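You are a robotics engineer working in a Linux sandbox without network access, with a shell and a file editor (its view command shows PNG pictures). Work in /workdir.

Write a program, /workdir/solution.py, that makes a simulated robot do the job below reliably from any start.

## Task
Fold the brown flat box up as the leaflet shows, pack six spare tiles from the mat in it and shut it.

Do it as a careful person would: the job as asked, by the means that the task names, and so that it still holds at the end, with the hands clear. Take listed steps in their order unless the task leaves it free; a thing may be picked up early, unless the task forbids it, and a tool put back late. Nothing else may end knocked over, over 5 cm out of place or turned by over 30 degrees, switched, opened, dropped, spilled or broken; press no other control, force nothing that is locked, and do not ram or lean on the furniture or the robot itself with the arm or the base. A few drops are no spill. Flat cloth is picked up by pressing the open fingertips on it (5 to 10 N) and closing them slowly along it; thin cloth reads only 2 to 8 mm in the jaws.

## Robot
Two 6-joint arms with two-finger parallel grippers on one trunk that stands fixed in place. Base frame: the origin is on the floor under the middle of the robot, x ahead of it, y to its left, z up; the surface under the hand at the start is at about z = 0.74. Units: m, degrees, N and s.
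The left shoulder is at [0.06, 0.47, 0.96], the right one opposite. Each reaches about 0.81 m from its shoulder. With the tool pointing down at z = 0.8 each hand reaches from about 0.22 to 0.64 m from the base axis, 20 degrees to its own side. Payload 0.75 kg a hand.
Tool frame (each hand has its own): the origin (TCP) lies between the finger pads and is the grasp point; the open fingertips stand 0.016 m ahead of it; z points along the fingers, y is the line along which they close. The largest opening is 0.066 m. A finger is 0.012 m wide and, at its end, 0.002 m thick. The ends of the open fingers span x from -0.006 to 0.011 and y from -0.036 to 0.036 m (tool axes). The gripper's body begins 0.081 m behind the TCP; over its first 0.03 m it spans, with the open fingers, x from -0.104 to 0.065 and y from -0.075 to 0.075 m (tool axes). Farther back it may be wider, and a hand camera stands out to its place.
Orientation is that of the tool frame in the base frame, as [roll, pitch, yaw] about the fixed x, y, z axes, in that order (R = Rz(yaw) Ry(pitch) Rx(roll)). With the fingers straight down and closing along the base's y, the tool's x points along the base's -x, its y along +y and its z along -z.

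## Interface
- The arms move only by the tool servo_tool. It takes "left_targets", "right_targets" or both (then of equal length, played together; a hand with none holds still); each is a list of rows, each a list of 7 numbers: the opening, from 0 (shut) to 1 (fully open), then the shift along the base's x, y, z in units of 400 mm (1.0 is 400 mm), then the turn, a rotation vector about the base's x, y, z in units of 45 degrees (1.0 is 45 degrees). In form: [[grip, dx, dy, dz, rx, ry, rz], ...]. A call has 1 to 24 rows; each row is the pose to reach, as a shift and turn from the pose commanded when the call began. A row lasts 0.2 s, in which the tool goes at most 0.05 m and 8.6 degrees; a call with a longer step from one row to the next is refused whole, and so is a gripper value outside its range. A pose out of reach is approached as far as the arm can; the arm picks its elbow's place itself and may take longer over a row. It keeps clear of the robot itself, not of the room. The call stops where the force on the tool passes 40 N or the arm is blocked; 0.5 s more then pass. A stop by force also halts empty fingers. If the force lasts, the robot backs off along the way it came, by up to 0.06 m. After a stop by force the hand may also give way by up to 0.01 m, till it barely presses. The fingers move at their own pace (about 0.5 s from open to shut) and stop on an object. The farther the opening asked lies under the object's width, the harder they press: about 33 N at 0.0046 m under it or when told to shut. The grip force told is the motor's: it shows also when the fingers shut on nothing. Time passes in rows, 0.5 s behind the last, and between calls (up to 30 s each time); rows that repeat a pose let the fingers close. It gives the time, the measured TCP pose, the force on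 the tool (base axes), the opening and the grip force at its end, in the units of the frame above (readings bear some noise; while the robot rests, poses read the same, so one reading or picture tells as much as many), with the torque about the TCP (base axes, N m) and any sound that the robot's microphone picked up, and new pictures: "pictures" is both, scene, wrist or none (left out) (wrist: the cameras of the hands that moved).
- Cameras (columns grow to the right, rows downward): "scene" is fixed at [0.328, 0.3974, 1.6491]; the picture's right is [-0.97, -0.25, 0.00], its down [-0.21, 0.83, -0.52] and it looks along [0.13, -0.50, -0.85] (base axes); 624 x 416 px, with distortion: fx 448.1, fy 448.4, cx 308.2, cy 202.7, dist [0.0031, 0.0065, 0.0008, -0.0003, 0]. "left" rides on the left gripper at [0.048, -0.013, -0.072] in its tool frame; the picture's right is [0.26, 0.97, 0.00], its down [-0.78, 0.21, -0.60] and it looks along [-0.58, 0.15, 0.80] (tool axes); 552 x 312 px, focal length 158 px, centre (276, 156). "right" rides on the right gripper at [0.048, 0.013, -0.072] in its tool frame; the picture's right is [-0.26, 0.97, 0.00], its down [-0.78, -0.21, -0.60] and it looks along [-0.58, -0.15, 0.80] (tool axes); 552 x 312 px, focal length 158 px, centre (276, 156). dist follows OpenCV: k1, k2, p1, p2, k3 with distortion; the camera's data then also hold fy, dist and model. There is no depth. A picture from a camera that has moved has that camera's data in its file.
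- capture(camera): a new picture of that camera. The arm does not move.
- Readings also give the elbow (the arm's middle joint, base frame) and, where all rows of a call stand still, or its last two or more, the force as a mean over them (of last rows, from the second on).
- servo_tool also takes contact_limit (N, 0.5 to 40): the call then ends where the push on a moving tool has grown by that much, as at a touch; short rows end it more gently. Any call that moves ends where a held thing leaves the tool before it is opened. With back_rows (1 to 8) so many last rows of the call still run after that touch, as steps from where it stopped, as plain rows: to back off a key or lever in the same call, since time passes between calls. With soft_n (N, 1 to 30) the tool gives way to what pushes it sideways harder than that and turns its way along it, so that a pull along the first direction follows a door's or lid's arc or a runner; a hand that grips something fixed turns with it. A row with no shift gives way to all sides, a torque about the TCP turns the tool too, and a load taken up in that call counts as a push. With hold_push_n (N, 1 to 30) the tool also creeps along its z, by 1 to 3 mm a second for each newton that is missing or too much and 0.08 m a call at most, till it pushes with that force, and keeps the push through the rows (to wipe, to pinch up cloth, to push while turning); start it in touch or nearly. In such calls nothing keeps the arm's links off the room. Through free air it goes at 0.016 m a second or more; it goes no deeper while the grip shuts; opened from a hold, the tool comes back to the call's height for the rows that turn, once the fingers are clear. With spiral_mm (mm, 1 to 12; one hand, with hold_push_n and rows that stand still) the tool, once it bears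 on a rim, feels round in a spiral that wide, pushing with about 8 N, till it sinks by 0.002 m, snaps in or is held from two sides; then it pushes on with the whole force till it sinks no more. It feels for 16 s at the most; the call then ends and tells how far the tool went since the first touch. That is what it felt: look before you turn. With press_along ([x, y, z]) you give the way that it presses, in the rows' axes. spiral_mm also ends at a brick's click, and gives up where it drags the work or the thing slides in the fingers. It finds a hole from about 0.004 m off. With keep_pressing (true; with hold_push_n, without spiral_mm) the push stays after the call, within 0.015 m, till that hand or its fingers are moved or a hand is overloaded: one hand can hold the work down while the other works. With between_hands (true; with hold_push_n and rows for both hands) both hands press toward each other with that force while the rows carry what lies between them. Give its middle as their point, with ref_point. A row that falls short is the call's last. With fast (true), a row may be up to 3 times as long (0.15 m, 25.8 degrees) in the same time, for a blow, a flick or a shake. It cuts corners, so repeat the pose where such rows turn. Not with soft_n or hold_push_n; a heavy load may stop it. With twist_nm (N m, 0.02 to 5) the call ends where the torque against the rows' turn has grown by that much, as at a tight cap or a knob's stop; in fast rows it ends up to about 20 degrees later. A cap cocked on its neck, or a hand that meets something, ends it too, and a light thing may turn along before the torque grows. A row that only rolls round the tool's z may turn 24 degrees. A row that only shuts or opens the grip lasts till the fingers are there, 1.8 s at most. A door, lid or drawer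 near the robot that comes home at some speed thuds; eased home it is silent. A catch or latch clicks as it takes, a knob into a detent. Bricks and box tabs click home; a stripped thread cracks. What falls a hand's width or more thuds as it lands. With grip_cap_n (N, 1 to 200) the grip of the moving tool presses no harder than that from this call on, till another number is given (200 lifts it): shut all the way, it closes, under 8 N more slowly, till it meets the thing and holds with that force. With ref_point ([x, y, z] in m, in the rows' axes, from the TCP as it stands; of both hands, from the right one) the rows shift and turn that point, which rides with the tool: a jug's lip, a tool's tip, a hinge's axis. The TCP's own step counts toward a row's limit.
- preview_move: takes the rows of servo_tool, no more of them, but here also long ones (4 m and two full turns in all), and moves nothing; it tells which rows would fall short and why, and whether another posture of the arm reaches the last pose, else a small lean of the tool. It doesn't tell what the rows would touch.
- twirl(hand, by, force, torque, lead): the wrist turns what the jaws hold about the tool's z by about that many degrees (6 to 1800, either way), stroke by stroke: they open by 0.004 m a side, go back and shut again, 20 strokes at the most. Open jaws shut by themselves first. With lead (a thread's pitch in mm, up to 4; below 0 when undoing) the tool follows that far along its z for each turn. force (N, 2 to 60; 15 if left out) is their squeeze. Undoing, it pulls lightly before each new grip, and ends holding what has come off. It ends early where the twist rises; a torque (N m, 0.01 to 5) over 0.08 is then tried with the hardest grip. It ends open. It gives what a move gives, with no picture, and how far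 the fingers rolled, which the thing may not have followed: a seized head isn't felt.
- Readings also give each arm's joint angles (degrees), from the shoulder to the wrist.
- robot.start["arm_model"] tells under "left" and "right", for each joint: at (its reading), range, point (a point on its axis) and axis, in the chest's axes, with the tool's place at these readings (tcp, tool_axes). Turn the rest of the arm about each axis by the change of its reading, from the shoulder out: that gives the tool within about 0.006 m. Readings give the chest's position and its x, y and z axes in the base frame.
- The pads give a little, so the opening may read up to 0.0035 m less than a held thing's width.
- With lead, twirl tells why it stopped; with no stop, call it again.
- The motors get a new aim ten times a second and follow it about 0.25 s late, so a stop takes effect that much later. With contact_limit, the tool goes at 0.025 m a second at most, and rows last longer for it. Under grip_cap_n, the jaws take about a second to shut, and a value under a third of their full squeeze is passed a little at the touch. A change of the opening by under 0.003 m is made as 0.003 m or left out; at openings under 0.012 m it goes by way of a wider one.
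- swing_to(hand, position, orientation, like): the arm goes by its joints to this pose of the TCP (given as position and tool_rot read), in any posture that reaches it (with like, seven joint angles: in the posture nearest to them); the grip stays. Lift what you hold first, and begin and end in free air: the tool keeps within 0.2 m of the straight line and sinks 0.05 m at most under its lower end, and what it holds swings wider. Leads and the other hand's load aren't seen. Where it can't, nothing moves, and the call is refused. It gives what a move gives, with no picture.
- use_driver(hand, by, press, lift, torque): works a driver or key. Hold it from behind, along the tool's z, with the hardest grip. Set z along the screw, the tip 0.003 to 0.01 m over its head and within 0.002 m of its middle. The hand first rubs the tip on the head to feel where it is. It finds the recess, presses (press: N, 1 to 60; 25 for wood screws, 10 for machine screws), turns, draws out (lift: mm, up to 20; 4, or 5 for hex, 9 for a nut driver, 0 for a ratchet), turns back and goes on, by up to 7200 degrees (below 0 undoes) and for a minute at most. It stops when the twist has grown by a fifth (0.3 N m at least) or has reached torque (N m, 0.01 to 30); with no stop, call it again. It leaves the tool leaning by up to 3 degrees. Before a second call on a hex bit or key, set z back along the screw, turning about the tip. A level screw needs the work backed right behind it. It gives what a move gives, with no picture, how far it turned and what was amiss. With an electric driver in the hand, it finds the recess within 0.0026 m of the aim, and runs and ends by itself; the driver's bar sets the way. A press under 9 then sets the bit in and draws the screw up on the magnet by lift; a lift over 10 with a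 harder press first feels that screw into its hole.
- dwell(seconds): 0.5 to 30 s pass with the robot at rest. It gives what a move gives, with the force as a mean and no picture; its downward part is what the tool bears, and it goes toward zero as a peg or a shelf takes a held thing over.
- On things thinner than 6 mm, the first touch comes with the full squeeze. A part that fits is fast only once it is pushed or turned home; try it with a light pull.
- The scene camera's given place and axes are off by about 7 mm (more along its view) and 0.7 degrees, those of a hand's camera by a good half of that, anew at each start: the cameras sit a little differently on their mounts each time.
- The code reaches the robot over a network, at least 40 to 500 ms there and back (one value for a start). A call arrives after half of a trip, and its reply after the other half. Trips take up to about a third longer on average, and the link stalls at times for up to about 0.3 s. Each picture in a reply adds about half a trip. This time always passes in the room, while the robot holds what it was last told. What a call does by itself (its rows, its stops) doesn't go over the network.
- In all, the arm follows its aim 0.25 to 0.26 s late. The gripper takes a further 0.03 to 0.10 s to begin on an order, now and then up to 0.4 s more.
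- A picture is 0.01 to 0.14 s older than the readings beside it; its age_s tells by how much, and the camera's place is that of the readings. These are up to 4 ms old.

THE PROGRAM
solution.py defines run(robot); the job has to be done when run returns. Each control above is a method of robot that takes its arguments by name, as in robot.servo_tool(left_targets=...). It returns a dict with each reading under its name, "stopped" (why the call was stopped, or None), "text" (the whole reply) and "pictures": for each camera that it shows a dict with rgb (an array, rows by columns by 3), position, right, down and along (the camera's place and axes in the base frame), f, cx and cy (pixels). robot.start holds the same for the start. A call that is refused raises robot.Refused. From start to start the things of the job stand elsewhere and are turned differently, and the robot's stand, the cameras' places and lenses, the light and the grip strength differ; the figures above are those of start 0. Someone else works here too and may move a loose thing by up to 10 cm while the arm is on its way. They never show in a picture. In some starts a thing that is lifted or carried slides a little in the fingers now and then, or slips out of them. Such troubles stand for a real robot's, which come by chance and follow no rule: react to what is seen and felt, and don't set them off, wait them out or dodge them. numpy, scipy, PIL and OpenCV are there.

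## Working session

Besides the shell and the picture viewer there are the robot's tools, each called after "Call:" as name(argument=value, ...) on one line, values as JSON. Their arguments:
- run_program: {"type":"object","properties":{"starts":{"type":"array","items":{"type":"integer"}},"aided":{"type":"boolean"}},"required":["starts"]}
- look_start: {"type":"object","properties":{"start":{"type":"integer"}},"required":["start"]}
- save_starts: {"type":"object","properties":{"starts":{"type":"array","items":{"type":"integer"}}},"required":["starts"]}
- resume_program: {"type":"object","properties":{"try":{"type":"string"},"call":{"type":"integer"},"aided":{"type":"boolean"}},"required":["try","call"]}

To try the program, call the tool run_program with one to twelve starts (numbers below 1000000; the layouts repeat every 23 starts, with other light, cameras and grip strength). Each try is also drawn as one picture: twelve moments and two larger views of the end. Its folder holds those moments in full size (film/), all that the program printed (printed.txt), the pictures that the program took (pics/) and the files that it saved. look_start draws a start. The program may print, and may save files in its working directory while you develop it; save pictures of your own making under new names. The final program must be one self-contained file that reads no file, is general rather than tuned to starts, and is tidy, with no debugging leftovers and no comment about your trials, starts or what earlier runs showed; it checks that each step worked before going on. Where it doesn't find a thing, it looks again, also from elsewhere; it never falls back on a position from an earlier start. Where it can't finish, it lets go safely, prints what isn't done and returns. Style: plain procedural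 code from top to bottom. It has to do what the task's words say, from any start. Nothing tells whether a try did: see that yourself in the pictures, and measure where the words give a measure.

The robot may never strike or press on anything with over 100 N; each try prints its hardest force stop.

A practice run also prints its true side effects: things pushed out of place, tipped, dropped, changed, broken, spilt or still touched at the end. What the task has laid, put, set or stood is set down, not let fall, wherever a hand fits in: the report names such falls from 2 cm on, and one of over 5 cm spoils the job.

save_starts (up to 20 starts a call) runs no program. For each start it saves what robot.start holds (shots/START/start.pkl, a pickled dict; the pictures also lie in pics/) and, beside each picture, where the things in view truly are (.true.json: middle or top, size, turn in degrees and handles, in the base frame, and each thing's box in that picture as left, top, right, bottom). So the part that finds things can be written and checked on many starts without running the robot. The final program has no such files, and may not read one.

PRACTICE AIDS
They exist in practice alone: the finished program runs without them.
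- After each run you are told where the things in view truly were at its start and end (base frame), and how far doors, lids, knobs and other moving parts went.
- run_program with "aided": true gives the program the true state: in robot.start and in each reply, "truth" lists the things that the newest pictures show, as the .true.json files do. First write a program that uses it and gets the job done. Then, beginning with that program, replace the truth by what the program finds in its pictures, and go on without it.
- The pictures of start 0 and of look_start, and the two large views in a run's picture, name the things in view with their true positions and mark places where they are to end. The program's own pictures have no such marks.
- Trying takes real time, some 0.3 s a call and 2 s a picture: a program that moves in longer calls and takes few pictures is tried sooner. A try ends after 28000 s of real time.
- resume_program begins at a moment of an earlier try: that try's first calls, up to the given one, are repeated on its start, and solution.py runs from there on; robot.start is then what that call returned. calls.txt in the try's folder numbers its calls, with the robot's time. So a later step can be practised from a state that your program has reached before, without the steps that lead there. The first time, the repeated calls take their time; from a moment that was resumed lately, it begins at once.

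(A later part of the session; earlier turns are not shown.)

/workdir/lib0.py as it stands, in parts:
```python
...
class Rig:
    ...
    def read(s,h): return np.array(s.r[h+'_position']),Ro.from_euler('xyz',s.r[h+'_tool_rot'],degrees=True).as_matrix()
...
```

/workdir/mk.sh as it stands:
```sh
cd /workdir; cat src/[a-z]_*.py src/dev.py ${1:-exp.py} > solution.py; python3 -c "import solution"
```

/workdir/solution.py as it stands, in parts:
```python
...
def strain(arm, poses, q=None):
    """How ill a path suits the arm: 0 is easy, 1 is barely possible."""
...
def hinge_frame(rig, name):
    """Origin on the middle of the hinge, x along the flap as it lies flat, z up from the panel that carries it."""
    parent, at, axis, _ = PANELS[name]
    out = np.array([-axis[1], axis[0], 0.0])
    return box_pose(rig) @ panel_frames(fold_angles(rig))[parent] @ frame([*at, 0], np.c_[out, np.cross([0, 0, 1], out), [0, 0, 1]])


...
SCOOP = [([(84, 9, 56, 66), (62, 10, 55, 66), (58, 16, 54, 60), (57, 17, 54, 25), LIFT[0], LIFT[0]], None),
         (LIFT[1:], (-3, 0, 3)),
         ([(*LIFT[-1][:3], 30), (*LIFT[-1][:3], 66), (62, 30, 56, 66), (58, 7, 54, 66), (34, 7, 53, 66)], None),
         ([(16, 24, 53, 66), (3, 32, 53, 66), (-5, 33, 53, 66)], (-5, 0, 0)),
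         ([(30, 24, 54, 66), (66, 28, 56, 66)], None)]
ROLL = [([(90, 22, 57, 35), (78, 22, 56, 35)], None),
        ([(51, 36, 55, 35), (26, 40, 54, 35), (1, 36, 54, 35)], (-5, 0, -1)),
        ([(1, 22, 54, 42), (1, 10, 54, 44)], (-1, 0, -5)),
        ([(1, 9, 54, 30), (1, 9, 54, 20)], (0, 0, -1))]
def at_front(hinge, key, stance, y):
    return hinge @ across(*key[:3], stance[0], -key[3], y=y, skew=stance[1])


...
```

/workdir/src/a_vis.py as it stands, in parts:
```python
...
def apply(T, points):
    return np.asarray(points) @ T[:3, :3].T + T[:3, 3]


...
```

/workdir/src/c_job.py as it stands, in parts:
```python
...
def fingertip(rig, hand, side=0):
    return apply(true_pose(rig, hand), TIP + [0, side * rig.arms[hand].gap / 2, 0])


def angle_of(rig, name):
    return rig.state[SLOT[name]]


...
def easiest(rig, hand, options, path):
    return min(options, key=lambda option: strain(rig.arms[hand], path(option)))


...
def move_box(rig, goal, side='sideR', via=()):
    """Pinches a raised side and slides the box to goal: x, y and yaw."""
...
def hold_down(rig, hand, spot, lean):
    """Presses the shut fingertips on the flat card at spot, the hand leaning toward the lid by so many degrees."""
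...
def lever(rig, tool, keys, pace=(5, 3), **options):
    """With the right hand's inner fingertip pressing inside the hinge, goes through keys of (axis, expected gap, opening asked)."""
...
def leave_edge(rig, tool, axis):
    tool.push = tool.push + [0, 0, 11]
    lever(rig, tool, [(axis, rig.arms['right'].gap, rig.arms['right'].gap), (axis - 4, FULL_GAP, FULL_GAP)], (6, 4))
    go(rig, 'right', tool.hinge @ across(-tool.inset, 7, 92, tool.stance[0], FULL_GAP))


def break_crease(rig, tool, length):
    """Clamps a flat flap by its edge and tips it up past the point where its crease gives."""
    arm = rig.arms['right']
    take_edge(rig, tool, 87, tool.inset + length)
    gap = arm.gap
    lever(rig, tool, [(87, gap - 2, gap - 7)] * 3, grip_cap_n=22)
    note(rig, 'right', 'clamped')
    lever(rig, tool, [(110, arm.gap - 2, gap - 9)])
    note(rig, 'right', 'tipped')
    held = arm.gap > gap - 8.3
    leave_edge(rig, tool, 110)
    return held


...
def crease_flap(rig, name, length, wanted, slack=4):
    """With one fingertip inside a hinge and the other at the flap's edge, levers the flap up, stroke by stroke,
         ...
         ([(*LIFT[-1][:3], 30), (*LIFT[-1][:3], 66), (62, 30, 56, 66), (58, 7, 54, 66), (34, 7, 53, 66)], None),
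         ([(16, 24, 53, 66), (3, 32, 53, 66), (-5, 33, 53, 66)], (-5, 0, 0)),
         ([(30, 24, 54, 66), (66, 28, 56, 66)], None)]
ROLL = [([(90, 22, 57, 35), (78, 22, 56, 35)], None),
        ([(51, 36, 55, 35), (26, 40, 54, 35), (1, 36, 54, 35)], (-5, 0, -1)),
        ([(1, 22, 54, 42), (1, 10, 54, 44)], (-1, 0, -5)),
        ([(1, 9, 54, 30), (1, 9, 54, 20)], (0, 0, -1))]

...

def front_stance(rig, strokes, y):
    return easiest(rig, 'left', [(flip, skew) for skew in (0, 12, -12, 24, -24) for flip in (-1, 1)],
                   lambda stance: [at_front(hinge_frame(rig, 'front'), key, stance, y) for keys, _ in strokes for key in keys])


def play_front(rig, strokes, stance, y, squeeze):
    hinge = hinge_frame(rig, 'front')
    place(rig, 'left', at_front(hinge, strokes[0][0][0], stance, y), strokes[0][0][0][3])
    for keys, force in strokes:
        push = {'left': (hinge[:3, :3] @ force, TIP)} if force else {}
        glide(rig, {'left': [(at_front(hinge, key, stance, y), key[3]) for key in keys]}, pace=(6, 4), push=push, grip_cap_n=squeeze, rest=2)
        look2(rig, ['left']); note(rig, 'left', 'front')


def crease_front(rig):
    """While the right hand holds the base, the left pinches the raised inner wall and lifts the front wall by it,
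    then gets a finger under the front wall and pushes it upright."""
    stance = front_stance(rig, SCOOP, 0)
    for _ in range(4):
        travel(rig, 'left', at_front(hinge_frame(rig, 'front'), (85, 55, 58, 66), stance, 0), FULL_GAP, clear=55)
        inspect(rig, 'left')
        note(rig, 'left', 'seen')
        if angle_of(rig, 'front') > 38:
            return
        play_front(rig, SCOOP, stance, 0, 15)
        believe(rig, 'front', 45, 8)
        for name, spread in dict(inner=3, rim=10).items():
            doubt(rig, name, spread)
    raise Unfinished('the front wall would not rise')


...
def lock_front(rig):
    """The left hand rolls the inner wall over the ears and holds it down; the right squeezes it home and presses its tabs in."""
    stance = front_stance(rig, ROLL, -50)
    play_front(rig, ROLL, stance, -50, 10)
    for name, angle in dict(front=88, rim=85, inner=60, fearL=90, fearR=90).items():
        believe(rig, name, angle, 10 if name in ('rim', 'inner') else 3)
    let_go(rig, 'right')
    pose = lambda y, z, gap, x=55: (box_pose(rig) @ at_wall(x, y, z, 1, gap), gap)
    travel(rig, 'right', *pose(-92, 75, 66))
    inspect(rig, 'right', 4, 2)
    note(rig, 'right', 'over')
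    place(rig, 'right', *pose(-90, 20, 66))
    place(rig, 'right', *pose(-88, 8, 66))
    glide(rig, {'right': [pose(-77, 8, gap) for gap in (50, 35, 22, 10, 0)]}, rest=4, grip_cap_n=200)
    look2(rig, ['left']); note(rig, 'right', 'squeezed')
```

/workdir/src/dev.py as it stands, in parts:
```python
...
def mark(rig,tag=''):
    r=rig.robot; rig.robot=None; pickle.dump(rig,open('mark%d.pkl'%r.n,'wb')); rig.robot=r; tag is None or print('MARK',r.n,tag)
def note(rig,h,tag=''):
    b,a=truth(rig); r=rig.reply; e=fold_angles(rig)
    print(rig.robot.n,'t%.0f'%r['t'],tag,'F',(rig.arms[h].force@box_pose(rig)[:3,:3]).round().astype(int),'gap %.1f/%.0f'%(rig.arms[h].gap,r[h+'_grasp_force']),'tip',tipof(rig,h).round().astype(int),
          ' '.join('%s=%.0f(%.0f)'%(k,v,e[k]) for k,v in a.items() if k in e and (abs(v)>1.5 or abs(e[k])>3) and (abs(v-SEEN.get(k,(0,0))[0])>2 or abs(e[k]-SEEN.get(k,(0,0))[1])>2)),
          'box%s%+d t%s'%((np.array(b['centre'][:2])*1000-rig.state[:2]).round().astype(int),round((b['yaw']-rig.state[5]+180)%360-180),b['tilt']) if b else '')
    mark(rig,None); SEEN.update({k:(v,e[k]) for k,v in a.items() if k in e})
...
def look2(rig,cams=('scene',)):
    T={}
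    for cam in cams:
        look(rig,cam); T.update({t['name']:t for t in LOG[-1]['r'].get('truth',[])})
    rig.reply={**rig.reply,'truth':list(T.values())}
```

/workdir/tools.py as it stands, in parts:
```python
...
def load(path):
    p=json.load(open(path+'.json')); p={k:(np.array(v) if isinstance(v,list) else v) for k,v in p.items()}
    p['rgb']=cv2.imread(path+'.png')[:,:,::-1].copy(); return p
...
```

```bash
cd /workdir && grep -n "def " c_job_old.py && sed -n '/^def stroke/,/^def crease_ear/p' c_job_old.py | head -90; for r in 037 038 040; do ls -d runs/${r}*; grep -n "rim=" runs/${r}*/printed.txt | head -20 | cut -c1-200; done
```

```text
7:def tool_pose(point, z, y, at=TIP):
14:def hinge_frame(rig, name):
21:def across(x, z, axis, flip, gap=0, y=0, skew=0):
28:def fingertip(rig, hand, side=0):
32:def angle_of(rig, name):
36:def set_after(angle):
41:def inspect(rig, hand, shift=3, twist=1.5, **folds):
53:def travel(rig, hand, T, gap=None, clear=75):
66:def place(rig, hand, T, gap=None):
71:def easiest(rig, hand, options, path):
76:def carry_along(rig, before, after):
84:def flat_pose(spot):
88:def way_to(rig, goal):
95:def drag_box(rig, goal):
117:def move_box(rig, goal, side='sideR', via=()):
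143:def lever(rig, hinge, stance, inset, keys, pace=(5, 2.5), **options):
150:def stroke(rig, hinge, stance, inset, length, angle, axes, squeeze):
168:def crease_flap(rig, name, length, wanted, top=134):
201:def crease_ear(rig, name, wanted=86):
228:def hold_base(rig, spot=(0, 30)):
238:def let_go(rig, hand, gap=None, rise=70):
244:def crease_front(rig):
276:def hold_side(rig):
287:def at_corner(x, out, z, lean, roll, gap, flip):
def stroke(rig, hinge, stance, inset, length, angle, axes, squeeze):
    """Shuts the jaws on a flap's edge, leans the hand through these axes and lets go. Returns where the flap should come to rest."""
    arm, span = rig.arms['right'], inset + length * np.cos(np.radians(angle))
    lever(rig, hinge, stance, inset, [(axes[0], FULL_GAP, FULL_GAP)], grip_cap_n=squeeze)
    lever(rig, hinge, stance, inset, [(axes[0], span, span - 8), (axes[0], span, 0)])
    note(rig, 'right', 'shut')
    for axis in axes[1:]:
        lever(rig, hinge, stance, inset, [(axis, max(0, arm.gap - (1 if axis < 100 else 4)), 0)])
        if arm.gap < 2:
            break
    note(rig, 'right', 'top')
    tried, a = np.radians(np.arange(0, 170)), np.radians(axis)
    gaps = np.where(tried < a, inset * np.sin(a) + length * np.sin(a - np.maximum(tried, a - np.pi / 2)) + 2, inset * np.sin(tried) / np.cos(tried - a))
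    reached = 0 if arm.gap < 2 else np.argmin(np.abs(gaps - arm.gap))
    lever(rig, hinge, stance, inset, [(axis - 2, arm.gap, arm.gap), (axis - 8, FULL_GAP, FULL_GAP), (92, FULL_GAP, FULL_GAP)], pace=(4, 4))
    return max(angle, set_after(reached))


def crease_flap(rig, name, length, wanted, top=134):
    """With one fingertip inside a hinge and the other at the flap's edge, levers the flap up, stroke by stroke,
    till the jaws can shut on it and fold it so far over that it comes to rest at the wanted angle."""
    home = hinge_frame(rig, name)
    stance = easiest(rig, 'right', [(flip, skew) for skew in (0, 20, -20) for flip in CAMERA_SIDE],
                     lambda s: [home @ across(-20, 0, axis, s[0], 40, skew=s[1] * (axis - 95) / 37) for axis in (90, top)])
    last_inset = max(12, (length * np.sin(np.radians(wanted / 0.585 + 11.6 - top)) + 3) / np.sin(np.radians(top)))
    pose = lambda inset, z, axis=90: hinge_frame(rig, name) @ across(-inset, z, axis, stance[0], FULL_GAP)
    travel(rig, 'right', pose(12, 70), FULL_GAP)
    inspect(rig, 'right')
    for _ in range(7):
        angle = angle_of(rig, name)
        if angle > wanted - 5:
            return
        inset = min(last_inset, FULL_GAP - 8 - length * np.cos(np.radians(angle)))
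        axis = 87 if angle < 8 else 90
        place(rig, 'right', pose(inset, 20, axis), FULL_GAP)
        inspect(rig, 'right', 1, 0.5)
        place(rig, 'right', pose(inset, 7, axis))
        hinge = hinge_frame(rig, name)
        if angle < 8:
            angle = stroke(rig, hinge, stance, inset, length, angle, (87, 96, 107), 12)
        if angle > 4:
            angle = stroke(rig, hinge, stance, inset, length, angle, (90, 98, 110, 122, top), 7)
        go(rig, 'right', pose(inset, 55))
        believe(rig, name, angle, 7)
        inspect(rig, 'right', 4, 3, **({'inner': 3} if name == 'rim' else {}))
        note(rig, 'right', 'rest')
        if inset == last_inset and angle_of(rig, name) > 60:
            last_inset += 0.9 * (wanted - angle_of(rig, name))
    raise Unfinished('the %s would not take a crease' % name)


def crease_ear(rig, name, wanted=86):
runs/037_start14
2:189 t398 top F [-3 -2  6] gap 27.4/0 tip [   3 -126   15] rim=10(0) box[1 0]+1 t0
3:193 t405 rest F [ 1  0 -2] gap 63.5/0 tip [  -2 -145   48] inner=-1(-4) rim=9(13) bearL=58(57) box[2 2]+0 t0
4:198 t417 shut F [-6 -3 14] gap 53.4/8 tip [  -1 -136    3] rim=9(11) box[1 1]+0 t0
5:200 t423 top F [-3 -4 14] gap 43.7/5 tip [   0 -130   21] inner=13(-3) rim=43(11) box[ 2 -1]+0 t0
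6:204 t430 rest F [-3 -2 -3] gap 63.7/0 tip [   0 -145   47] rim=15(17) box[2 1]+0 t0
8:212 t449 top F [ 2 -4 15] gap 43.2/6 tip [   1 -130   21] inner=13(-1) rim=51(16) box[1 0]+0 t0
9:216 t456 rest F [-4 -2 -3] gap 64.2/0 tip [   1 -144   48] rim=20(21) box[1 1]+0 t0
10:223 t470 shut F [-5 -2 16] gap 50.4/9 tip [   1 -135    3] rim=20(19) box[1 1]+0 t0
11:225 t476 top F [-1 -4 13] gap 40.7/5 tip [   0 -129   20] inner=12(4) rim=58(19) box[2 0]+0 t0
12:229 t483 rest F [-5 -3 -2] gap 64.4/0 tip [   0 -143   48] inner=0(5) rim=25(22) box[0 1]+0 t0
14:236 t501 top F [ 0 -5 14] gap 39.1/5 tip [   1 -127   20] inner=12(6) rim=64(22) box[ 2 -1]+0 t0
15:240 t508 rest F [ 0  1 -3] gap 64.4/0 tip [  -1 -142   48] inner=1(6) rim=28(24) box[-1  0]+0 t0
17:250 t530 top F [ 0 -3 13] gap 37.5/7 tip [   2 -126   19] inner=12(6) rim=68(25) box[ 1 -1]+0 t0
18:254 t537 rest F [-3 -1 -3] gap 64.2/0 tip [  -1 -141   49] inner=1(6) rim=31(28) box[0 1]+0 t0
19:263 t554 shut F [-2  4 21] gap 35.0/7 tip [   1 -127    3] inner=4(6) rim=47(28) box[0 2]+0 t0
20:264 t559 top F [ 1 -1 13] gap 3.5/9 tip [   1 -114    5] rim=114(28) fearL=70(60) fearR=70(61) box[1 0]+0 t0
21:268 t567 rest F [-5 -3 -2] gap 63.7/0 tip [   2 -139   48] rim=59(62) fearL=61(60) fearR=61(61) box[1 1]+1 t0
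runs/038_start14
1:284 t596 up F [ 0 -6  2] gap 66.0/0 tip [   2 -109   33] rim=59(63) fearL=61(60) bearR=59(61) fearR=61(61) bearL=58(57) sideR=62(62) box[1 2]+1 t0
2:286 t599 up F [  0 -12   1] gap 66.0/0 tip [  2 -76  60] inner=5(-1) rim=106(63) front=11(0) fearL=71(60) fearR=73(61) sideR=60(62) box[1 2]+1 t0
3:288 t601 up F [  0 -12   2] gap 66.0/0 tip [  2 -58  66] inner=8(-1) rim=118(63) fearL=83(60) fearR=83(61) box[1 2]+1 t0
4:290 t603 up F [  0 -10   1] gap 66.0/0 tip [  0 -44  64] rim=65(63) fearL=61(60) fearR=61(61) box[1 2]+1 t0
6:299 t616 up F [-1 -6  2] gap 66.0/0 tip [   1 -111   30] rim=50(50) box[1 2]+1 t0
7:301 t619 up F [  0 -12   2] gap 66.0/0 tip [  2 -76  59] inner=4(-0) rim=106(50) front=9(3) fearL=69(62) fearR=71(61) box[1 2]+1 t0
8:303 t621 up F [  0 -12   2] gap 66.0/0 tip [  1 -58  65] inner=7(-0) rim=120(50) fearL=83(62) fearR=83(61) box[2 2]+1 t0
9:305 t623 up F [  0 -10   1] gap 66.0/0 tip [  1 -45  64] rim=68(50) fearL=61(62) fearR=61(61) box[2 2]+1 t0
11:314 t636 up F [ 0 -6  1] gap 66.0/0 tip [   1 -110   30] rim=53(52) box[1 2]+0 t0
12:316 t639 up F [  0 -12   1] gap 66.0/0 tip [  0 -76  60] inner=4(0) rim=106(52) front=9(-0) fearL=69(62) fearR=70(61) box[1 2]+0 t0
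13:318 t641 up F [  0 -11   2] gap 66.0/0 tip [  0 -58  65] inner=6(0) rim=121(52) fearL=82(62) fearR=82(61) box[1 2]+0 t0
14:320 t643 up F [ 0 -8  1] gap 66.0/0 tip [  0 -45  64] rim=69(52) fearL=61(62) fearR=61(61) box[1 2]+0 t0
17:328 t654 up F [ 0 -6  2] gap 66.0/0 tip [   0 -109   29] rim=54(54) box[2 4]+0 t0
18:330 t658 up F [  0 -11   2] gap 66.0/0 tip [ -1 -76  57] inner=4(1) rim=110(54) front=10(-0) fearL=74(60) fearR=74(61) box[2 4]+0 t0
19:332 t660 up F [  0 -11   2] gap 66.0/0 tip [ -1 -59  64] inner=6(1) rim=122(54) fearL=83(60) fearR=83(61) box[2 4]+0 t0
20:334 t662 up F [  0 -10   1] gap 66.0/0 tip [ -1 -45  62] rim=70(54) fearL=61(60) fearR=61(61) box[2 4]+0 t0
runs/040_start14
1:228 t479 seen F [1 2 1] gap 66.0/0 tip [   3 -142   82] rim=20(20) bearR=59(60) bearL=58(57) sideR=63(63) sideL=69(72) fearL=61(60) box[1 2]+0 t0
3:233 t489 up F [-1  5  1] gap 2.1/24 tip [  -4 -129   20] inner=4(2) rim=33(20) front=9(0) fearR=61(61) box[2 2]+0 t0
4:235 t493 up F [ -1 -12 -10] gap 3.2/15 tip [ -4 -94  72] inner=-9(2) rim=4(20) front=62(0) back=6(0) fearL=74(60) fearR=72(61) sideR=58(63) box[3 1]+0 t6
5:238 t500 up F [ 1 -6  2] gap 65.5/0 tip [ -1 -81  37] rim=20(20) front=30(0) fearL=61(60) fearR=61(61) box[3 1]+0 t0
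6:240 t504 up F [  0 -12   0] gap 66.0/1 tip [ -3 -29  73] rim=23(20) front=107(0) fearL=129(60) sideR=53(63) fearR=126(61) box[3 1]+0 t0
7:242 t509 up F [ 0  6 -3] gap 65.5/0 tip [  -1 -117   56] rim=20(20) front=44(0) fearL=70(60) fearR=67(61) box[3 1]+0 t0
11:247 t514 seen F [ 0 -5  2] gap 65.5/0 tip [   3 -143   79] rim=20(17) front=44(44) sideR=52(52) sideL=56(56) fearL=70(70) box[0 1]+0 t0
16:284 t579 held F [-6  8 16] gap 2.1/24 tip [103  -2   8] sideR=88(90) fearR=85(66) front=44(48) rim=20(20) box[2 1]+0 t0
21:295 t594 (78, 8, 60) F [-4 -5  2] gap 65.8/1 tip [-103  -72   46] fearL=87(66) fearR=89(85) inner=3(1) rim=27(19) front=80(44) box[-1  1]+0 t0
22:297 t597 (50, -7, 60) F [-10 -10   4] gap 66.0/1 tip [-77 -58  45] fearL=90(66) sideL=88(59) rim=30(19) front=91(44) box[-1  0]+0 t0
23:299 t599 (46, -26, 54) F [-7 -8  4] gap 66.0/2 tip [-72 -49  43] inner=10(1) rim=55(19) box[0 0]+0 t0
24:301 t601 (43, -32, 40) F [-10  -8   8] gap 66.0/1 tip [-70 -42  33] sideL=92(59) rim=76(19) box[ 0 -1]-1 t0
25:303 t603 (59, -29, 28) F [5 7 3] gap 49.0/3 tip [-77 -39  30] rim=91(19) box[ 1 -3]-1 t0
26:305 t605 (70, -20, 20) F [ 6 10  3] gap 37.3/3 tip [-82 -43  29] rim=97(19) box[-1 -2]-1 t0
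```

```bash
cd /workdir && python3 - <<'E'
import re
s=open('src/c_job.py').read()
s=s.replace('''def break_crease(rig, tool, length):''','''def break_crease(rig, tool, length, axes):''')
s=s.replace('''    lever(rig, tool, [(110, arm.gap - 2, gap - 9)])
    note(rig, 'right', 'tipped')
    held = arm.gap > gap - 8.3
    leave_edge(rig, tool, 110)
    return held
''','''    for step, axis in enumerate(axes):
        asked = gap - 9 - 2 * step
        lever(rig, tool, [(axis, arm.gap - 2, asked)])
        note(rig, 'right', 'tipped')
    held = arm.gap > asked + 0.7
    leave_edge(rig, tool, axis)
    return held
''')
s=s.replace("break_crease(rig, tool, length):\n            angle = 9","break_crease(rig, tool, length, (110, 123) if name == 'rim' else (110,)):\n            angle = 9")
open('src/c_job.py','w').write(s)
E
cat > exp.py <<'E'
RESUME=('054',226)
def experiment(rig):
    crease_flap(rig,'rim',47.8,46,10); mark(rig,'rim')
    move_box(rig,(388,-205,210))
    hold_down(rig,'right',(0,30),31); mark(rig,'held')
    crease_front(rig); mark(rig,'front')
    lock_front(rig)
E
sh mk.sh; sed -n 28,36p runs/054_start12/calls.txt | cut -c1-200; python3 - <<'E'
import pickle,numpy as np
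np.set_printoptions(precision=1,suppress=True,linewidth=170)
st,L,_,_=pickle.load(open('/workdir/runs/054_start12/log.pkl','rb'))
for e in L:
    if e['n'] in (30,31,32,33,191,192,193,194,195):
        r=e['r']; print(e['n'],e['name'],{k:(v if not k.endswith('targets') else np.array(v)[-1]*[66,400,400,400,45,45,45]) for k,v in e['k'].items()})
        for h in ('left','right'): print('   ',h,np.array(r[h+'_position'])*1000,r[h+'_force'],r[h+'_finger_gap'], 'cmd',e['arms'][h]['command'][:3,3])
E
```

```text
28 55.1 s servo_tool
29 55.5 s capture
30 56.9 s servo_tool
31 58.0 s servo_tool
32 59.3 s servo_tool
33 65.8 s servo_tool
34 67.7 s servo_tool
35 69.8 s servo_tool
36 71.9 s servo_tool
30 servo_tool {'right_targets': array([ 66. ,  -5.6,  -6.8, -15.2,  -0.6,   0.8,  -0.2])}
    left [ 299.1  302.6 1005.3] [1.1, -1.3, 0.1] 0.066 cmd [ 299.4  302.3 1003.6]
    right [ 340.6 -281.6  765. ] [0.0, 0.1, 1.7] 0.0654 cmd [ 341.2 -281.6  756.8]
31 servo_tool {'right_targets': array([66. ,  6.2,  3.9,  3.2,  0.6, -0.5,  0.4])}
    left [ 299.1  302.6 1005.3] [0.8, -0.6, -0.5] 0.066 cmd [ 299.4  302.3 1003.6]
    right [ 341.3 -281.2  764.4] [-2.6, -1.3, 0.6] 0.0654 cmd [ 347.4 -277.6  760. ]
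32 servo_tool {'right_targets': array([ 66. ,  -8.9,  -6. , -16. ,  -1.3,   1.9,   0.1]), 'grip_cap_n': 8}
    left [ 299.3  303.  1005.3] [0.0, -0.3, 1.2] 0.066 cmd [ 299.4  302.3 1003.6]
    right [ 340.4 -282.4  759.3] [-2.1, -0.5, 5.7] 0.0654 cmd [ 338.5 -283.7  744.1]
33 servo_tool {'right_targets': array([ 48. ,  -5.8,  -0.3, -12.2,  -1.1,   1.8,  -0.3])}
    left [ 299.1  303.1 1004.9] [0.1, -0.4, 0.5] 0.066 cmd [ 299.3  303.  1005.3]
    right [ 342.5 -279.   759.3] [-2.8, -4.2, 20.1] 0.0519 cmd [ 334.6 -282.7  747.1]
191 servo_tool {'left_targets': array([  0. ,  -1.5,   5.5, -13.3,   1.8,   0.5,   0.1])}
    left [302.5 -93.4 835.2] [-3.2, 3.1, 16.5] 0.0 cmd [300.6 -82.8 805.4]
    right [ 324.8 -174.1  832. ] [2.7, -0.7, -14.5] 0.0498 cmd [ 323.7 -169.1  841.1]
192 servo_tool {'left_targets': array([  0. ,  -0.3,   6. , -11.3,   1.5,   0.4,  -0. ])}
    left [302.5 -92.3 832.2] [-2.9, 3.5, 20.1] 0.0 cmd [300.4 -76.8 794.1]
    right [ 325.3 -176.1  831.2] [2.4, -3.0, -16.8] 0.0498 cmd [ 323.7 -169.1  841.1]
193 servo_tool {'left_targets': array([  0. ,   2.3,  -6.1, -50.6,  -1.6,  -0.5,   0.1])}
    left [ 308.8 -108.5  818. ] [-8.3, 16.0, 36.3] 0.0 cmd [302.7 -82.9 743.5]
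    right [ 326.9 -188.5  820.6] [6.9, -10.3, -29.2] 0.0498 cmd [ 323.7 -169.1  841.1]
194 servo_tool {'left_targets': array([  0. , -12.4,  30.7, -54.2,   6.7,   2.7,   0.1])}
    left [302.7 -90.6 766.2] [0.3, 0.2, 0.4] 0.0 cmd [290.3 -52.2 689.3]
    right [ 321.4 -174.4  829. ] [0.7, -0.8, -0.8] 0.0498 cmd [ 323.7 -169.1  841.1]
195 servo_tool {'left_targets': array([ 0. , -1.9,  4. , -4.8,  0.9,  0.2, -0.2])}
    left [301.1 -88.9 764.3] [0.6, -3.2, 2.7] 0.0 cmd [300.8 -86.6 761.4]
    right [ 321.4 -174.4  829. ] [-0.9, -0.6, 0.2] 0.0498 cmd [ 321.4 -174.4  829. ]
```

Call:
resume_program(try="054_start12", call=226, aided=true)

```text
start 12: the program ran to its end; ended at 635 s after 109 calls; force stops 2, the hardest at 45 N; side effects: tile box is still touched; picture: runs/055_start12/film.png
truly, at the start (base frame, m): brown flat box middle [0.406, -0.203, 0.741], turned -130.0 degrees; spare tile middle [0.325, 0.159, 0.757], turned -80.0 degrees; brown flat box inside top [0.408, -0.204, 0.743], turned -130.0 degrees; spare tile middle [0.494, 0.175, 0.757], turned -87.0 degrees; spare tile middle [0.333, 0.075, 0.757], turned -90.0 degrees; spare tile middle [0.418, 0.083, 0.757], turned -77.0 degrees; spare tile middle [0.41, 0.167, 0.757], turned -82.0 degrees; spare tile middle [0.502, 0.092, 0.757], turned -89.0 degrees; brown flat box front wall middle [0.333, -0.141, 0.741], turned to -0.0 degrees (shut 90.0, open 0.0); mat middle [0.414, 0.125, 0.744], turned -84.0 degrees; brown flat box wall top middle [0.314, -0.125, 0.741], turned to -0.0 degrees (shut 90.0, open 0.0); brown flat box inner wall middle [0.295, -0.11, 0.741], turned to 0.0 degrees (shut 90.0, open 0.0); brown flat box right front ear middle [0.252, -0.234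, 0.741], turned to -0.0 degrees (shut 90.0, open 0.0); brown flat box left front ear middle [0.41, -0.046, 0.741], turned to -0.0 degrees (shut 90.0, open 0.0); brown flat box right side middle [0.327, -0.297, 0.741], turned to 0.0 degrees (shut 90.0, open 0.0); brown flat box left side middle [0.485, -0.109, 0.741], turned to 0.0 degrees (shut 90.0, open 0.0)
truly, at the end (base frame, m): brown flat box middle [0.39, -0.206, 0.741], turned -152.0 degrees; brown flat box inside top [0.391, -0.208, 0.743], turned -152.0 degrees; spare tile middle [0.494, 0.175, 0.757], turned -87.0 degrees; spare tile middle [0.333, 0.075, 0.757], turned -90.0 degrees; spare tile middle [0.418, 0.083, 0.757], turned -77.0 degrees; spare tile middle [0.41, 0.167, 0.757], turned -82.0 degrees; spare tile middle [0.502, 0.092, 0.757], turned -89.0 degrees; brown flat box inner wall middle [0.342, -0.116, 0.804], turned to 1.4 degrees (shut 90.0, open 0.0); brown flat box back wall middle [0.435, -0.291, 0.742], turned to 0.0 degrees (shut 90.0, open 0.0); brown flat box wall top middle [0.343, -0.119, 0.78], turned to 27.1 degrees (shut 90.0, open 0.0); brown flat box front wall middle [0.349, -0.13, 0.759], turned to 54.6 degrees (shut 90.0, open 0.0); brown flat box right back ear middle [0.347, -0.313, 0.771], turned to 83.9 degrees (shut 90.0, open 0.0); brown flat box left back ear middle [0.503, -0.23, 0.771], turned to 82.8 degrees (shut 90.0, open 0.0); brown flat box right side middle [0.293, -0.258, 0.761], turned to 65.3 degrees (shut 90.0, open 0.0); brown flat box right front ear middle [0.28, -0.182, 0.772], turned to 84.7 degrees (shut 90.0, open 0.0); brown flat box left front ear middle [0.431, -0.101, 0.772], turned to 84.0 degrees (shut 90.0, open 0.0)
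truly, parts that move: brown flat box front wall turns from 90 (shut) to 0 (open) degrees: -0 at the start, -2.4 to 106.4 on the way, 54.6 at the end; brown flat box wall top turns from 90 (shut) to 0 (open) degrees: -0 at the start, -0.1 to 75.9 on the way, 27.1 at the end; brown flat box inner wall turns from 90 (shut) to 0 (open) degrees: 0 at the start, -8.2 to 18 on the way, 1.4 at the end; brown flat box right front ear turns from 90 (shut) to 0 (open) degrees: -0 at the start, -11.2 to 158.2 on the way, 84.7 at the end; brown flat box left front ear turns from 90 (shut) to 0 (open) degrees: -0 at the start, -3.7 to 154.1 on the way, 84 at the end; brown flat box right side turns from 90 (shut) to 0 (open) degrees: 0 at the start, 0 to 139.7 on the way, 65.3 at the end; brown flat box left side turns from 90 (shut) to 0 (open) degrees: 0 at the start, 0 to 136.2 on the way, 64.9 at the end; brown flat box right back ear turns from 90 (shut) to 0 (open) degrees: 0 at the start, -11.2 to 159 on the way, 83.9 at the end
=17(-2) rim=37(15) box[-2 -3]-1 t0
262 t509 lean F [-3 -7 19] gap 45.0/7 tip [   2 -129   20] rim=45(15) box[-2 -3]-1 t0
263 t510 lean F [-2 -8 19] gap 44.7/7 tip [   2 -129   20]  box[-2 -3]-1 t0
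267 t516 rest F [ 0  0 -2] gap 66.0/0 tip [   3 -149   53] inner=4(-2) rim=21(26) box[-3 -4]+0 t0
273 t529 shut F [ 0  0 21] gap 54.0/8 tip [   2 -132    3] inner=4(0) rim=21(23) box[-2 -3]+0 t0
274 t531 lean F [-2 -2 21] gap 52.2/7 tip [   2 -130    8] inner=10(0) rim=30(23) box[-2 -3]+0 t0
275 t533 lean F [-1 -3 21] gap 48.9/6 tip [   2 -127   13] inner=15(0) rim=40(23) box[-2 -3]+0 t0
276 t535 lean F [ 3 -1 20] gap 44.7/4 tip [   2 -126   16] inner=17(0) rim=50(23) box[-2 -3]+0 t0
277 t537 lean F [ 2 -2 20] gap 42.0/4 tip [   2 -123   19] rim=61(23) box[-2 -3]+0 t0
278 t538 lean F [ 3 -2 21] gap 42.0/3 tip [   2 -123   19]  box[-2 -3]+0 t0
282 t544 rest F [ 0  1 -2] gap 66.0/0 tip [   1 -141   53] inner=6(3) rim=31(34) box[-4 -3]+0 t0
287 t552 shut F [-1  2 23] gap 43.2/5 tip [   1 -127    3] inner=8(5) rim=38(31) box[-3 -3]+0 t0
288 t554 lean F [-2 -2 22] gap 39.6/0 tip [   1 -124    7] inner=12(5) rim=51(31) box[-3 -3]+0 t0
289 t556 lean F [-2 -2 20] gap 36.0/0 tip [   2 -121   10] inner=15(5) rim=63(31) box[-3 -3]+0 t0
290 t558 lean F [ 4  1 22] gap 32.4/0 tip [   1 -118   12] rim=76(31) box[-3 -3]+0 t0
291 t560 lean F [ 7 -1 26] gap 41.1/0 tip [   2 -119   18] inner=14(5) rim=74(31) box[-3 -3]+0 t0
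295 t566 rest F [ 0  0 -2] gap 65.7/0 tip [   0 -138   53] inner=6(7) rim=39(39) box[-3 -3]+0 t0
MARK 295 rim
306 t585 moved F [ 2  0 -2] gap 61.8/0 tip [101   2  70] bearR=84(84) box[1 0]-1 t0
MARK 313 held
316 t602 seen F [-1 -6  0] gap 66.0/0 tip [  -8 -136   67] inner=6(9) rim=39(36) box[ 3 -1]-2 t0
321 t611 front F [ 1  3 -1] gap 2.4/15 tip [   1 -130   22] rim=44(36) front=4(0) box[ 3 -1]-2 t0
323 t614 front F [ -1 -10  -7] gap 3.3/16 tip [  0 -95  73] inner=-8(9) rim=4(36) front=66(0) back=4(0) box[ 5 -1]-2 t4
326 t621 front F [-1 -6  1] gap 66.0/0 tip [ -2 -82  32] rim=28(36) inner=2(9) front=32(0) box[ 4 -1]-2 t0
328 t625 front F [ -2 -19  -2] gap 66.0/0 tip [ -2 -34  65] front=106(0) fearL=148(83) sideR=66(83) box[ 5 -1]-2 t0
330 t629 front F [ 1  7 -3] gap 66.0/0 tip [   0 -108   58] front=55(0) fearL=84(83) box[ 5 -1]-2 t0
   FIX 335 rim 27 18
   FIX 335 sideR 65 83
335 t634 seen F [ 0 -1  1] gap 66.0/0 tip [   7 -139   72] rim=27(27) front=55(53) sideR=65(65) box[-1  4]-1 t0
MARK 335 front
UNFINISHED the left hand cannot reach the work
MARK 335 end
```

```bash
cd /workdir && head -30 runs/055_start12/printed.txt | cut -c1-200; python3 - <<'E'
import pickle,sys
sys.path.insert(0,'/workdir')
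from solution import *
rig=pickle.load(open('runs/055_start12/mark335.pkl','rb'))
H=hinge_frame(rig,'front')
for strokes,y in ((SCOOP,0),(ROLL,-50),(ROLL,-30)):
    print(y,[(f,s,round(strain(rig.arms['left'],[at_front(H,k,(f,s),y) for keys,_ in strokes for k in keys]),2)) for s in (0,12,-12,24,-24) for f in (-1,1)])
print(rig.arms['left'].q, rig.arms['left'].limits)
E
```

```text
236 t455 shut F [-5 -3 21] gap 54.9/9 tip [   1 -138    2] fearL=82(83) fearR=84(89) sideL=80(83) sideR=82(83) box[-3 -1]+0 t0
237 t456 clamped F [-5 -6 19] gap 51.6/13 tip [   1 -139    2]  box[-3 -2]+0 t0
238 t459 tipped F [-7 -7 17] gap 48.9/10 tip [   3 -136   12] inner=13(0) rim=14(0) bearL=83(83) box[-2 -3]+1 t0
239 t461 tipped F [-1 -6 17] gap 46.2/6 tip [   3 -134   17] rim=25(0) box[-1 -4]+1 t0
243 t473 shut F [ 0  2 20] gap 51.6/6 tip [   2 -132    3] rim=6(0) box[ 1 -8]+1 t0
244 t475 lean F [-5 -4 20] gap 51.0/8 tip [   2 -131    8] inner=4(0) rim=14(0) box[ 1 -8]+1 t0
245 t476 lean F [-2 -2 22] gap 50.4/6 tip [   2 -129   13] inner=10(0) rim=21(0) box[ 1 -8]+1 t0
246 t478 lean F [-3 -5 15] gap 45.0/5 tip [   2 -130   16] inner=13(0) rim=26(0) box[ 1 -8]+1 t0
247 t480 lean F [ 2 -4 22] gap 44.4/9 tip [   2 -127   20] inner=18(0) rim=33(0) box[ 1 -8]+1 t0
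251 t486 rest F [ 1  1 -2] gap 66.0/0 tip [   2 -149   53] inner=3(-3) rim=12(16) box[-3 -3]-1 t0
258 t500 shut F [-3 -1 21] gap 58.5/9 tip [   2 -133    3]  box[-2 -3]-1 t0
259 t502 lean F [-2 -2 22] gap 57.3/9 tip [   2 -132    9] inner=9(-2) rim=20(15) box[-2 -3]-1 t0
260 t505 lean F [-2 -3 22] gap 55.2/9 tip [   2 -129   13] inner=14(-2) rim=30(15) box[-2 -3]-1 t0
261 t506 lean F [-2 -5 15] gap 47.7/6 tip [   2 -130   17] inner=17(-2) rim=37(15) box[-2 -3]-1 t0
262 t509 lean F [-3 -7 19] gap 45.0/7 tip [   2 -129   20] rim=45(15) box[-2 -3]-1 t0
263 t510 lean F [-2 -8 19] gap 44.7/7 tip [   2 -129   20]  box[-2 -3]-1 t0
267 t516 rest F [ 0  0 -2] gap 66.0/0 tip [   3 -149   53] inner=4(-2) rim=21(26) box[-3 -4]+0 t0
273 t529 shut F [ 0  0 21] gap 54.0/8 tip [   2 -132    3] inner=4(0) rim=21(23) box[-2 -3]+0 t0
274 t531 lean F [-2 -2 21] gap 52.2/7 tip [   2 -130    8] inner=10(0) rim=30(23) box[-2 -3]+0 t0
275 t533 lean F [-1 -3 21] gap 48.9/6 tip [   2 -127   13] inner=15(0) rim=40(23) box[-2 -3]+0 t0
276 t535 lean F [ 3 -1 20] gap 44.7/4 tip [   2 -126   16] inner=17(0) rim=50(23) box[-2 -3]+0 t0
277 t537 lean F [ 2 -2 20] gap 42.0/4 tip [   2 -123   19] rim=61(23) box[-2 -3]+0 t0
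278 t538 lean F [ 3 -2 21] gap 42.0/3 tip [   2 -123   19]  box[-2 -3]+0 t0
282 t544 rest F [ 0  1 -2] gap 66.0/0 tip [   1 -141   53] inner=6(3) rim=31(34) box[-4 -3]+0 t0
287 t552 shut F [-1  2 23] gap 43.2/5 tip [   1 -127    3] inner=8(5) rim=38(31) box[-3 -3]+0 t0
288 t554 lean F [-2 -2 22] gap 39.6/0 tip [   1 -124    7] inner=12(5) rim=51(31) box[-3 -3]+0 t0
289 t556 lean F [-2 -2 20] gap 36.0/0 tip [   2 -121   10] inner=15(5) rim=63(31) box[-3 -3]+0 t0
290 t558 lean F [ 4  1 22] gap 32.4/0 tip [   1 -118   12] rim=76(31) box[-3 -3]+0 t0
291 t560 lean F [ 7 -1 26] gap 41.1/0 tip [   2 -119   18] inner=14(5) rim=74(31) box[-3 -3]+0 t0
295 t566 rest F [ 0  0 -2] gap 65.7/0 tip [   0 -138   53] inner=6(7) rim=39(39) box[-3 -3]+0 t0
0 [(-1, 0, np.float64(0.8)), (1, 0, np.float64(0.81)), (-1, 12, np.float64(1.29)), (1, 12, np.float64(1.54)), (-1, -12, np.float64(0.94)), (1, -12, np.float64(0.9)), (-1, 24, np.float64(60.0)), (1, 24, np.float64(60.0)), (-1, -24, np.float64(12.95)), (1, -24, np.float64(3.9))]
-50 [(-1, 0, np.float64(0.7)), (1, 0, np.float64(0.7)), (-1, 12, np.float64(0.82)), (1, 12, np.float64(0.87)), (-1, -12, np.float64(0.95)), (1, -12, np.float64(0.89)), (-1, 24, np.float64(2.66)), (1, 24, np.float64(4.79)), (-1, -24, np.float64(4.12)), (1, -24, np.float64(6.83))]
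-30 [(-1, 0, np.float64(0.7)), (1, 0, np.float64(0.7)), (-1, 12, np.float64(0.87)), (1, 12, np.float64(0.94)), (-1, -12, np.float64(0.88)), (1, -12, np.float64(0.83)), (-1, 24, np.float64(5.1)), (1, 24, np.float64(3.48)), (-1, -24, np.float64(5.69)), (1, -24, np.float64(2.94))]
[66.7 41.4 78.3 -7.8 26.4 98.1] [[-175.  175.]
 [-104.   70.]
 [   2.  178.]
 [-175.  175.]
 [-105.  126.]
 [-175.  175.]]
```

View /workdir/runs/055_start12/film.png

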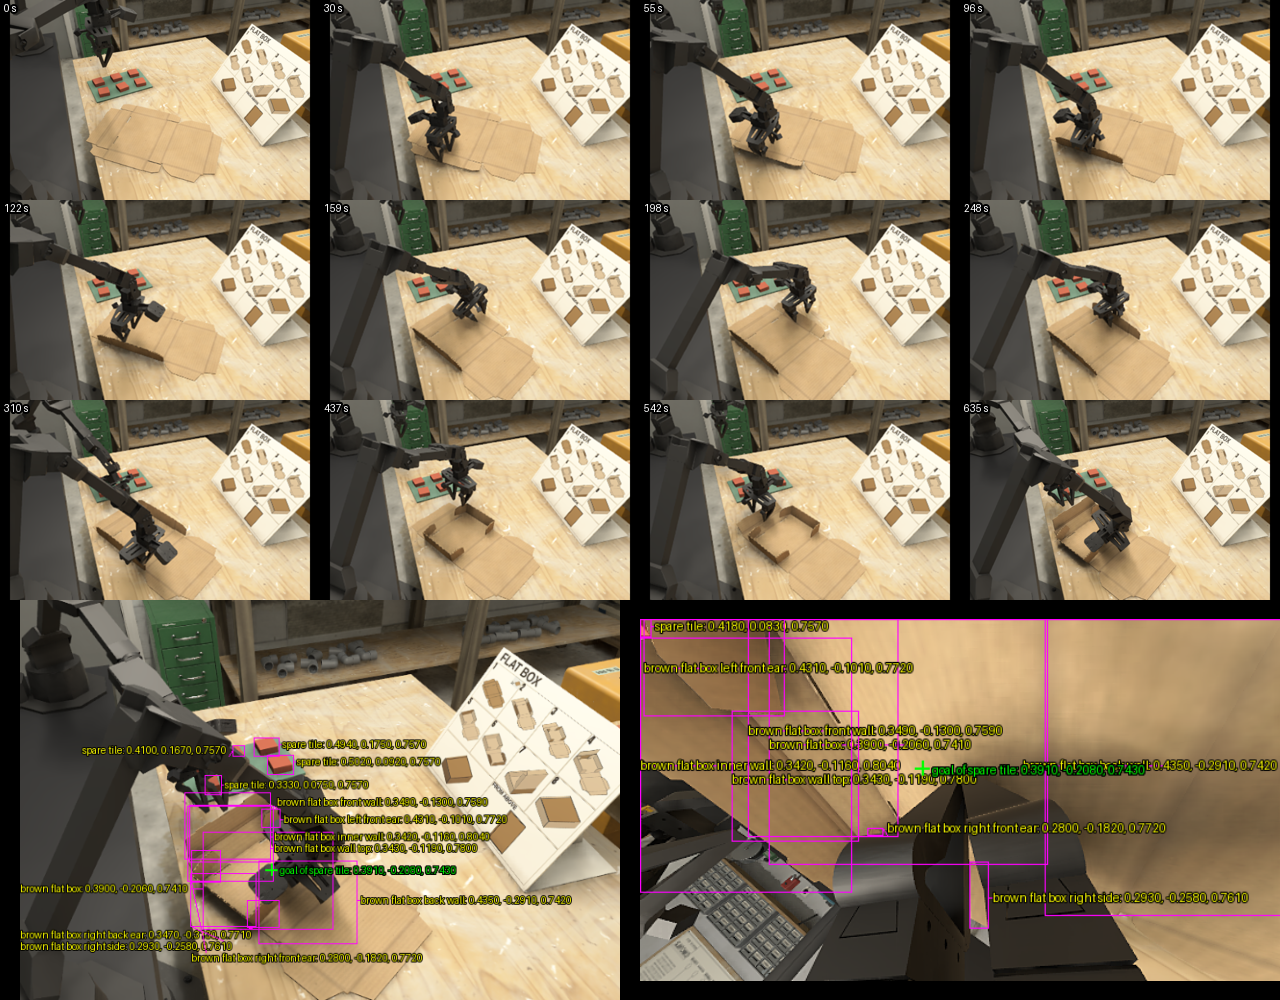

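```bash
cd /workdir
python3 - <<'E'
s=open('src/c_job.py').read()
s=s.replace("([(16, 24, 53, 66), (3, 32, 53, 66), (-5, 33, 53, 66)], (-5, 0, 0)),","([(17, 24, 53, 66), (7, 33, 53, 66)], (-3, 0, 0)),")
s=s.replace("ROLL = [([(90, 22, 57, 35), (78, 22, 56, 35)], None),\n        ([(51, 36, 55, 35), (26, 40, 54, 35), (1, 36, 54, 35)], (-5, 0, -1)),\n        ([(1, 22, 54, 42), (1, 10, 54, 44)], (-1, 0, -5)),\n        ([(1, 9, 54, 30), (1, 9, 54, 20)], (0, 0, -1))]",
"ROLL = [([(96, 30, 57, 35), (80, 30, 56, 35)], None),\n        ([(51, 37, 55, 35), (26, 40, 54, 35)], (-3, 0, -1)),\n        ([(4, 36, 54, 35)], (-3, 0, -1)),\n        ([(3, 22, 54, 42)], (-1, 0, -4)),\n        ([(3, 10, 54, 44)], (-1, 0, -4)),\n        ([(3, 9, 54, 30), (3, 9, 54, 20)], (0, 0, -1))]")
s=s.replace('''def front_stance(rig, strokes, y):
    return easiest(rig, 'left', [(flip, skew) for skew in (0, 12, -12, 24, -24) for flip in (-1, 1)],
                   lambda stance: [at_front(hinge_frame(rig, 'front'), key, stance, y) for keys, _ in strokes for key in keys])
''','''def front_stance(rig):
    return easiest(rig, 'left', [(flip, skew) for skew in (0, 12, -12) for flip in (-1,)],
                   lambda stance: [at_front(hinge_frame(rig, 'front'), key, stance, y) for strokes, y in ((SCOOP, 0), (ROLL, -50)) for keys, _ in strokes for key in keys])
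''')
s=s.replace("stance = front_stance(rig, SCOOP, 0)","stance = front_stance(rig)").replace("stance = front_stance(rig, ROLL, -50)","stance = front_stance(rig)")
s=s.replace("look2(rig, ['left']); note(rig, 'left', 'front')","look2(rig, ['left', 'right']); note(rig, 'left', 'front'); print('     lower tip', apply(np.linalg.inv(hinge), fingertip(rig, 'left', -stance[0])), keys[-1])")
s=s.replace("if angle_of(rig, 'front') > 38:","if angle_of(rig, 'front') > 35:")
open('src/c_job.py','w').write(s)
E
cat > exp.py <<'E'
RESUME=('055',313)
def experiment(rig):
    crease_front(rig); mark(rig,'front')
    lock_front(rig)
E
sh mk.sh
```

```text
(no output)
```

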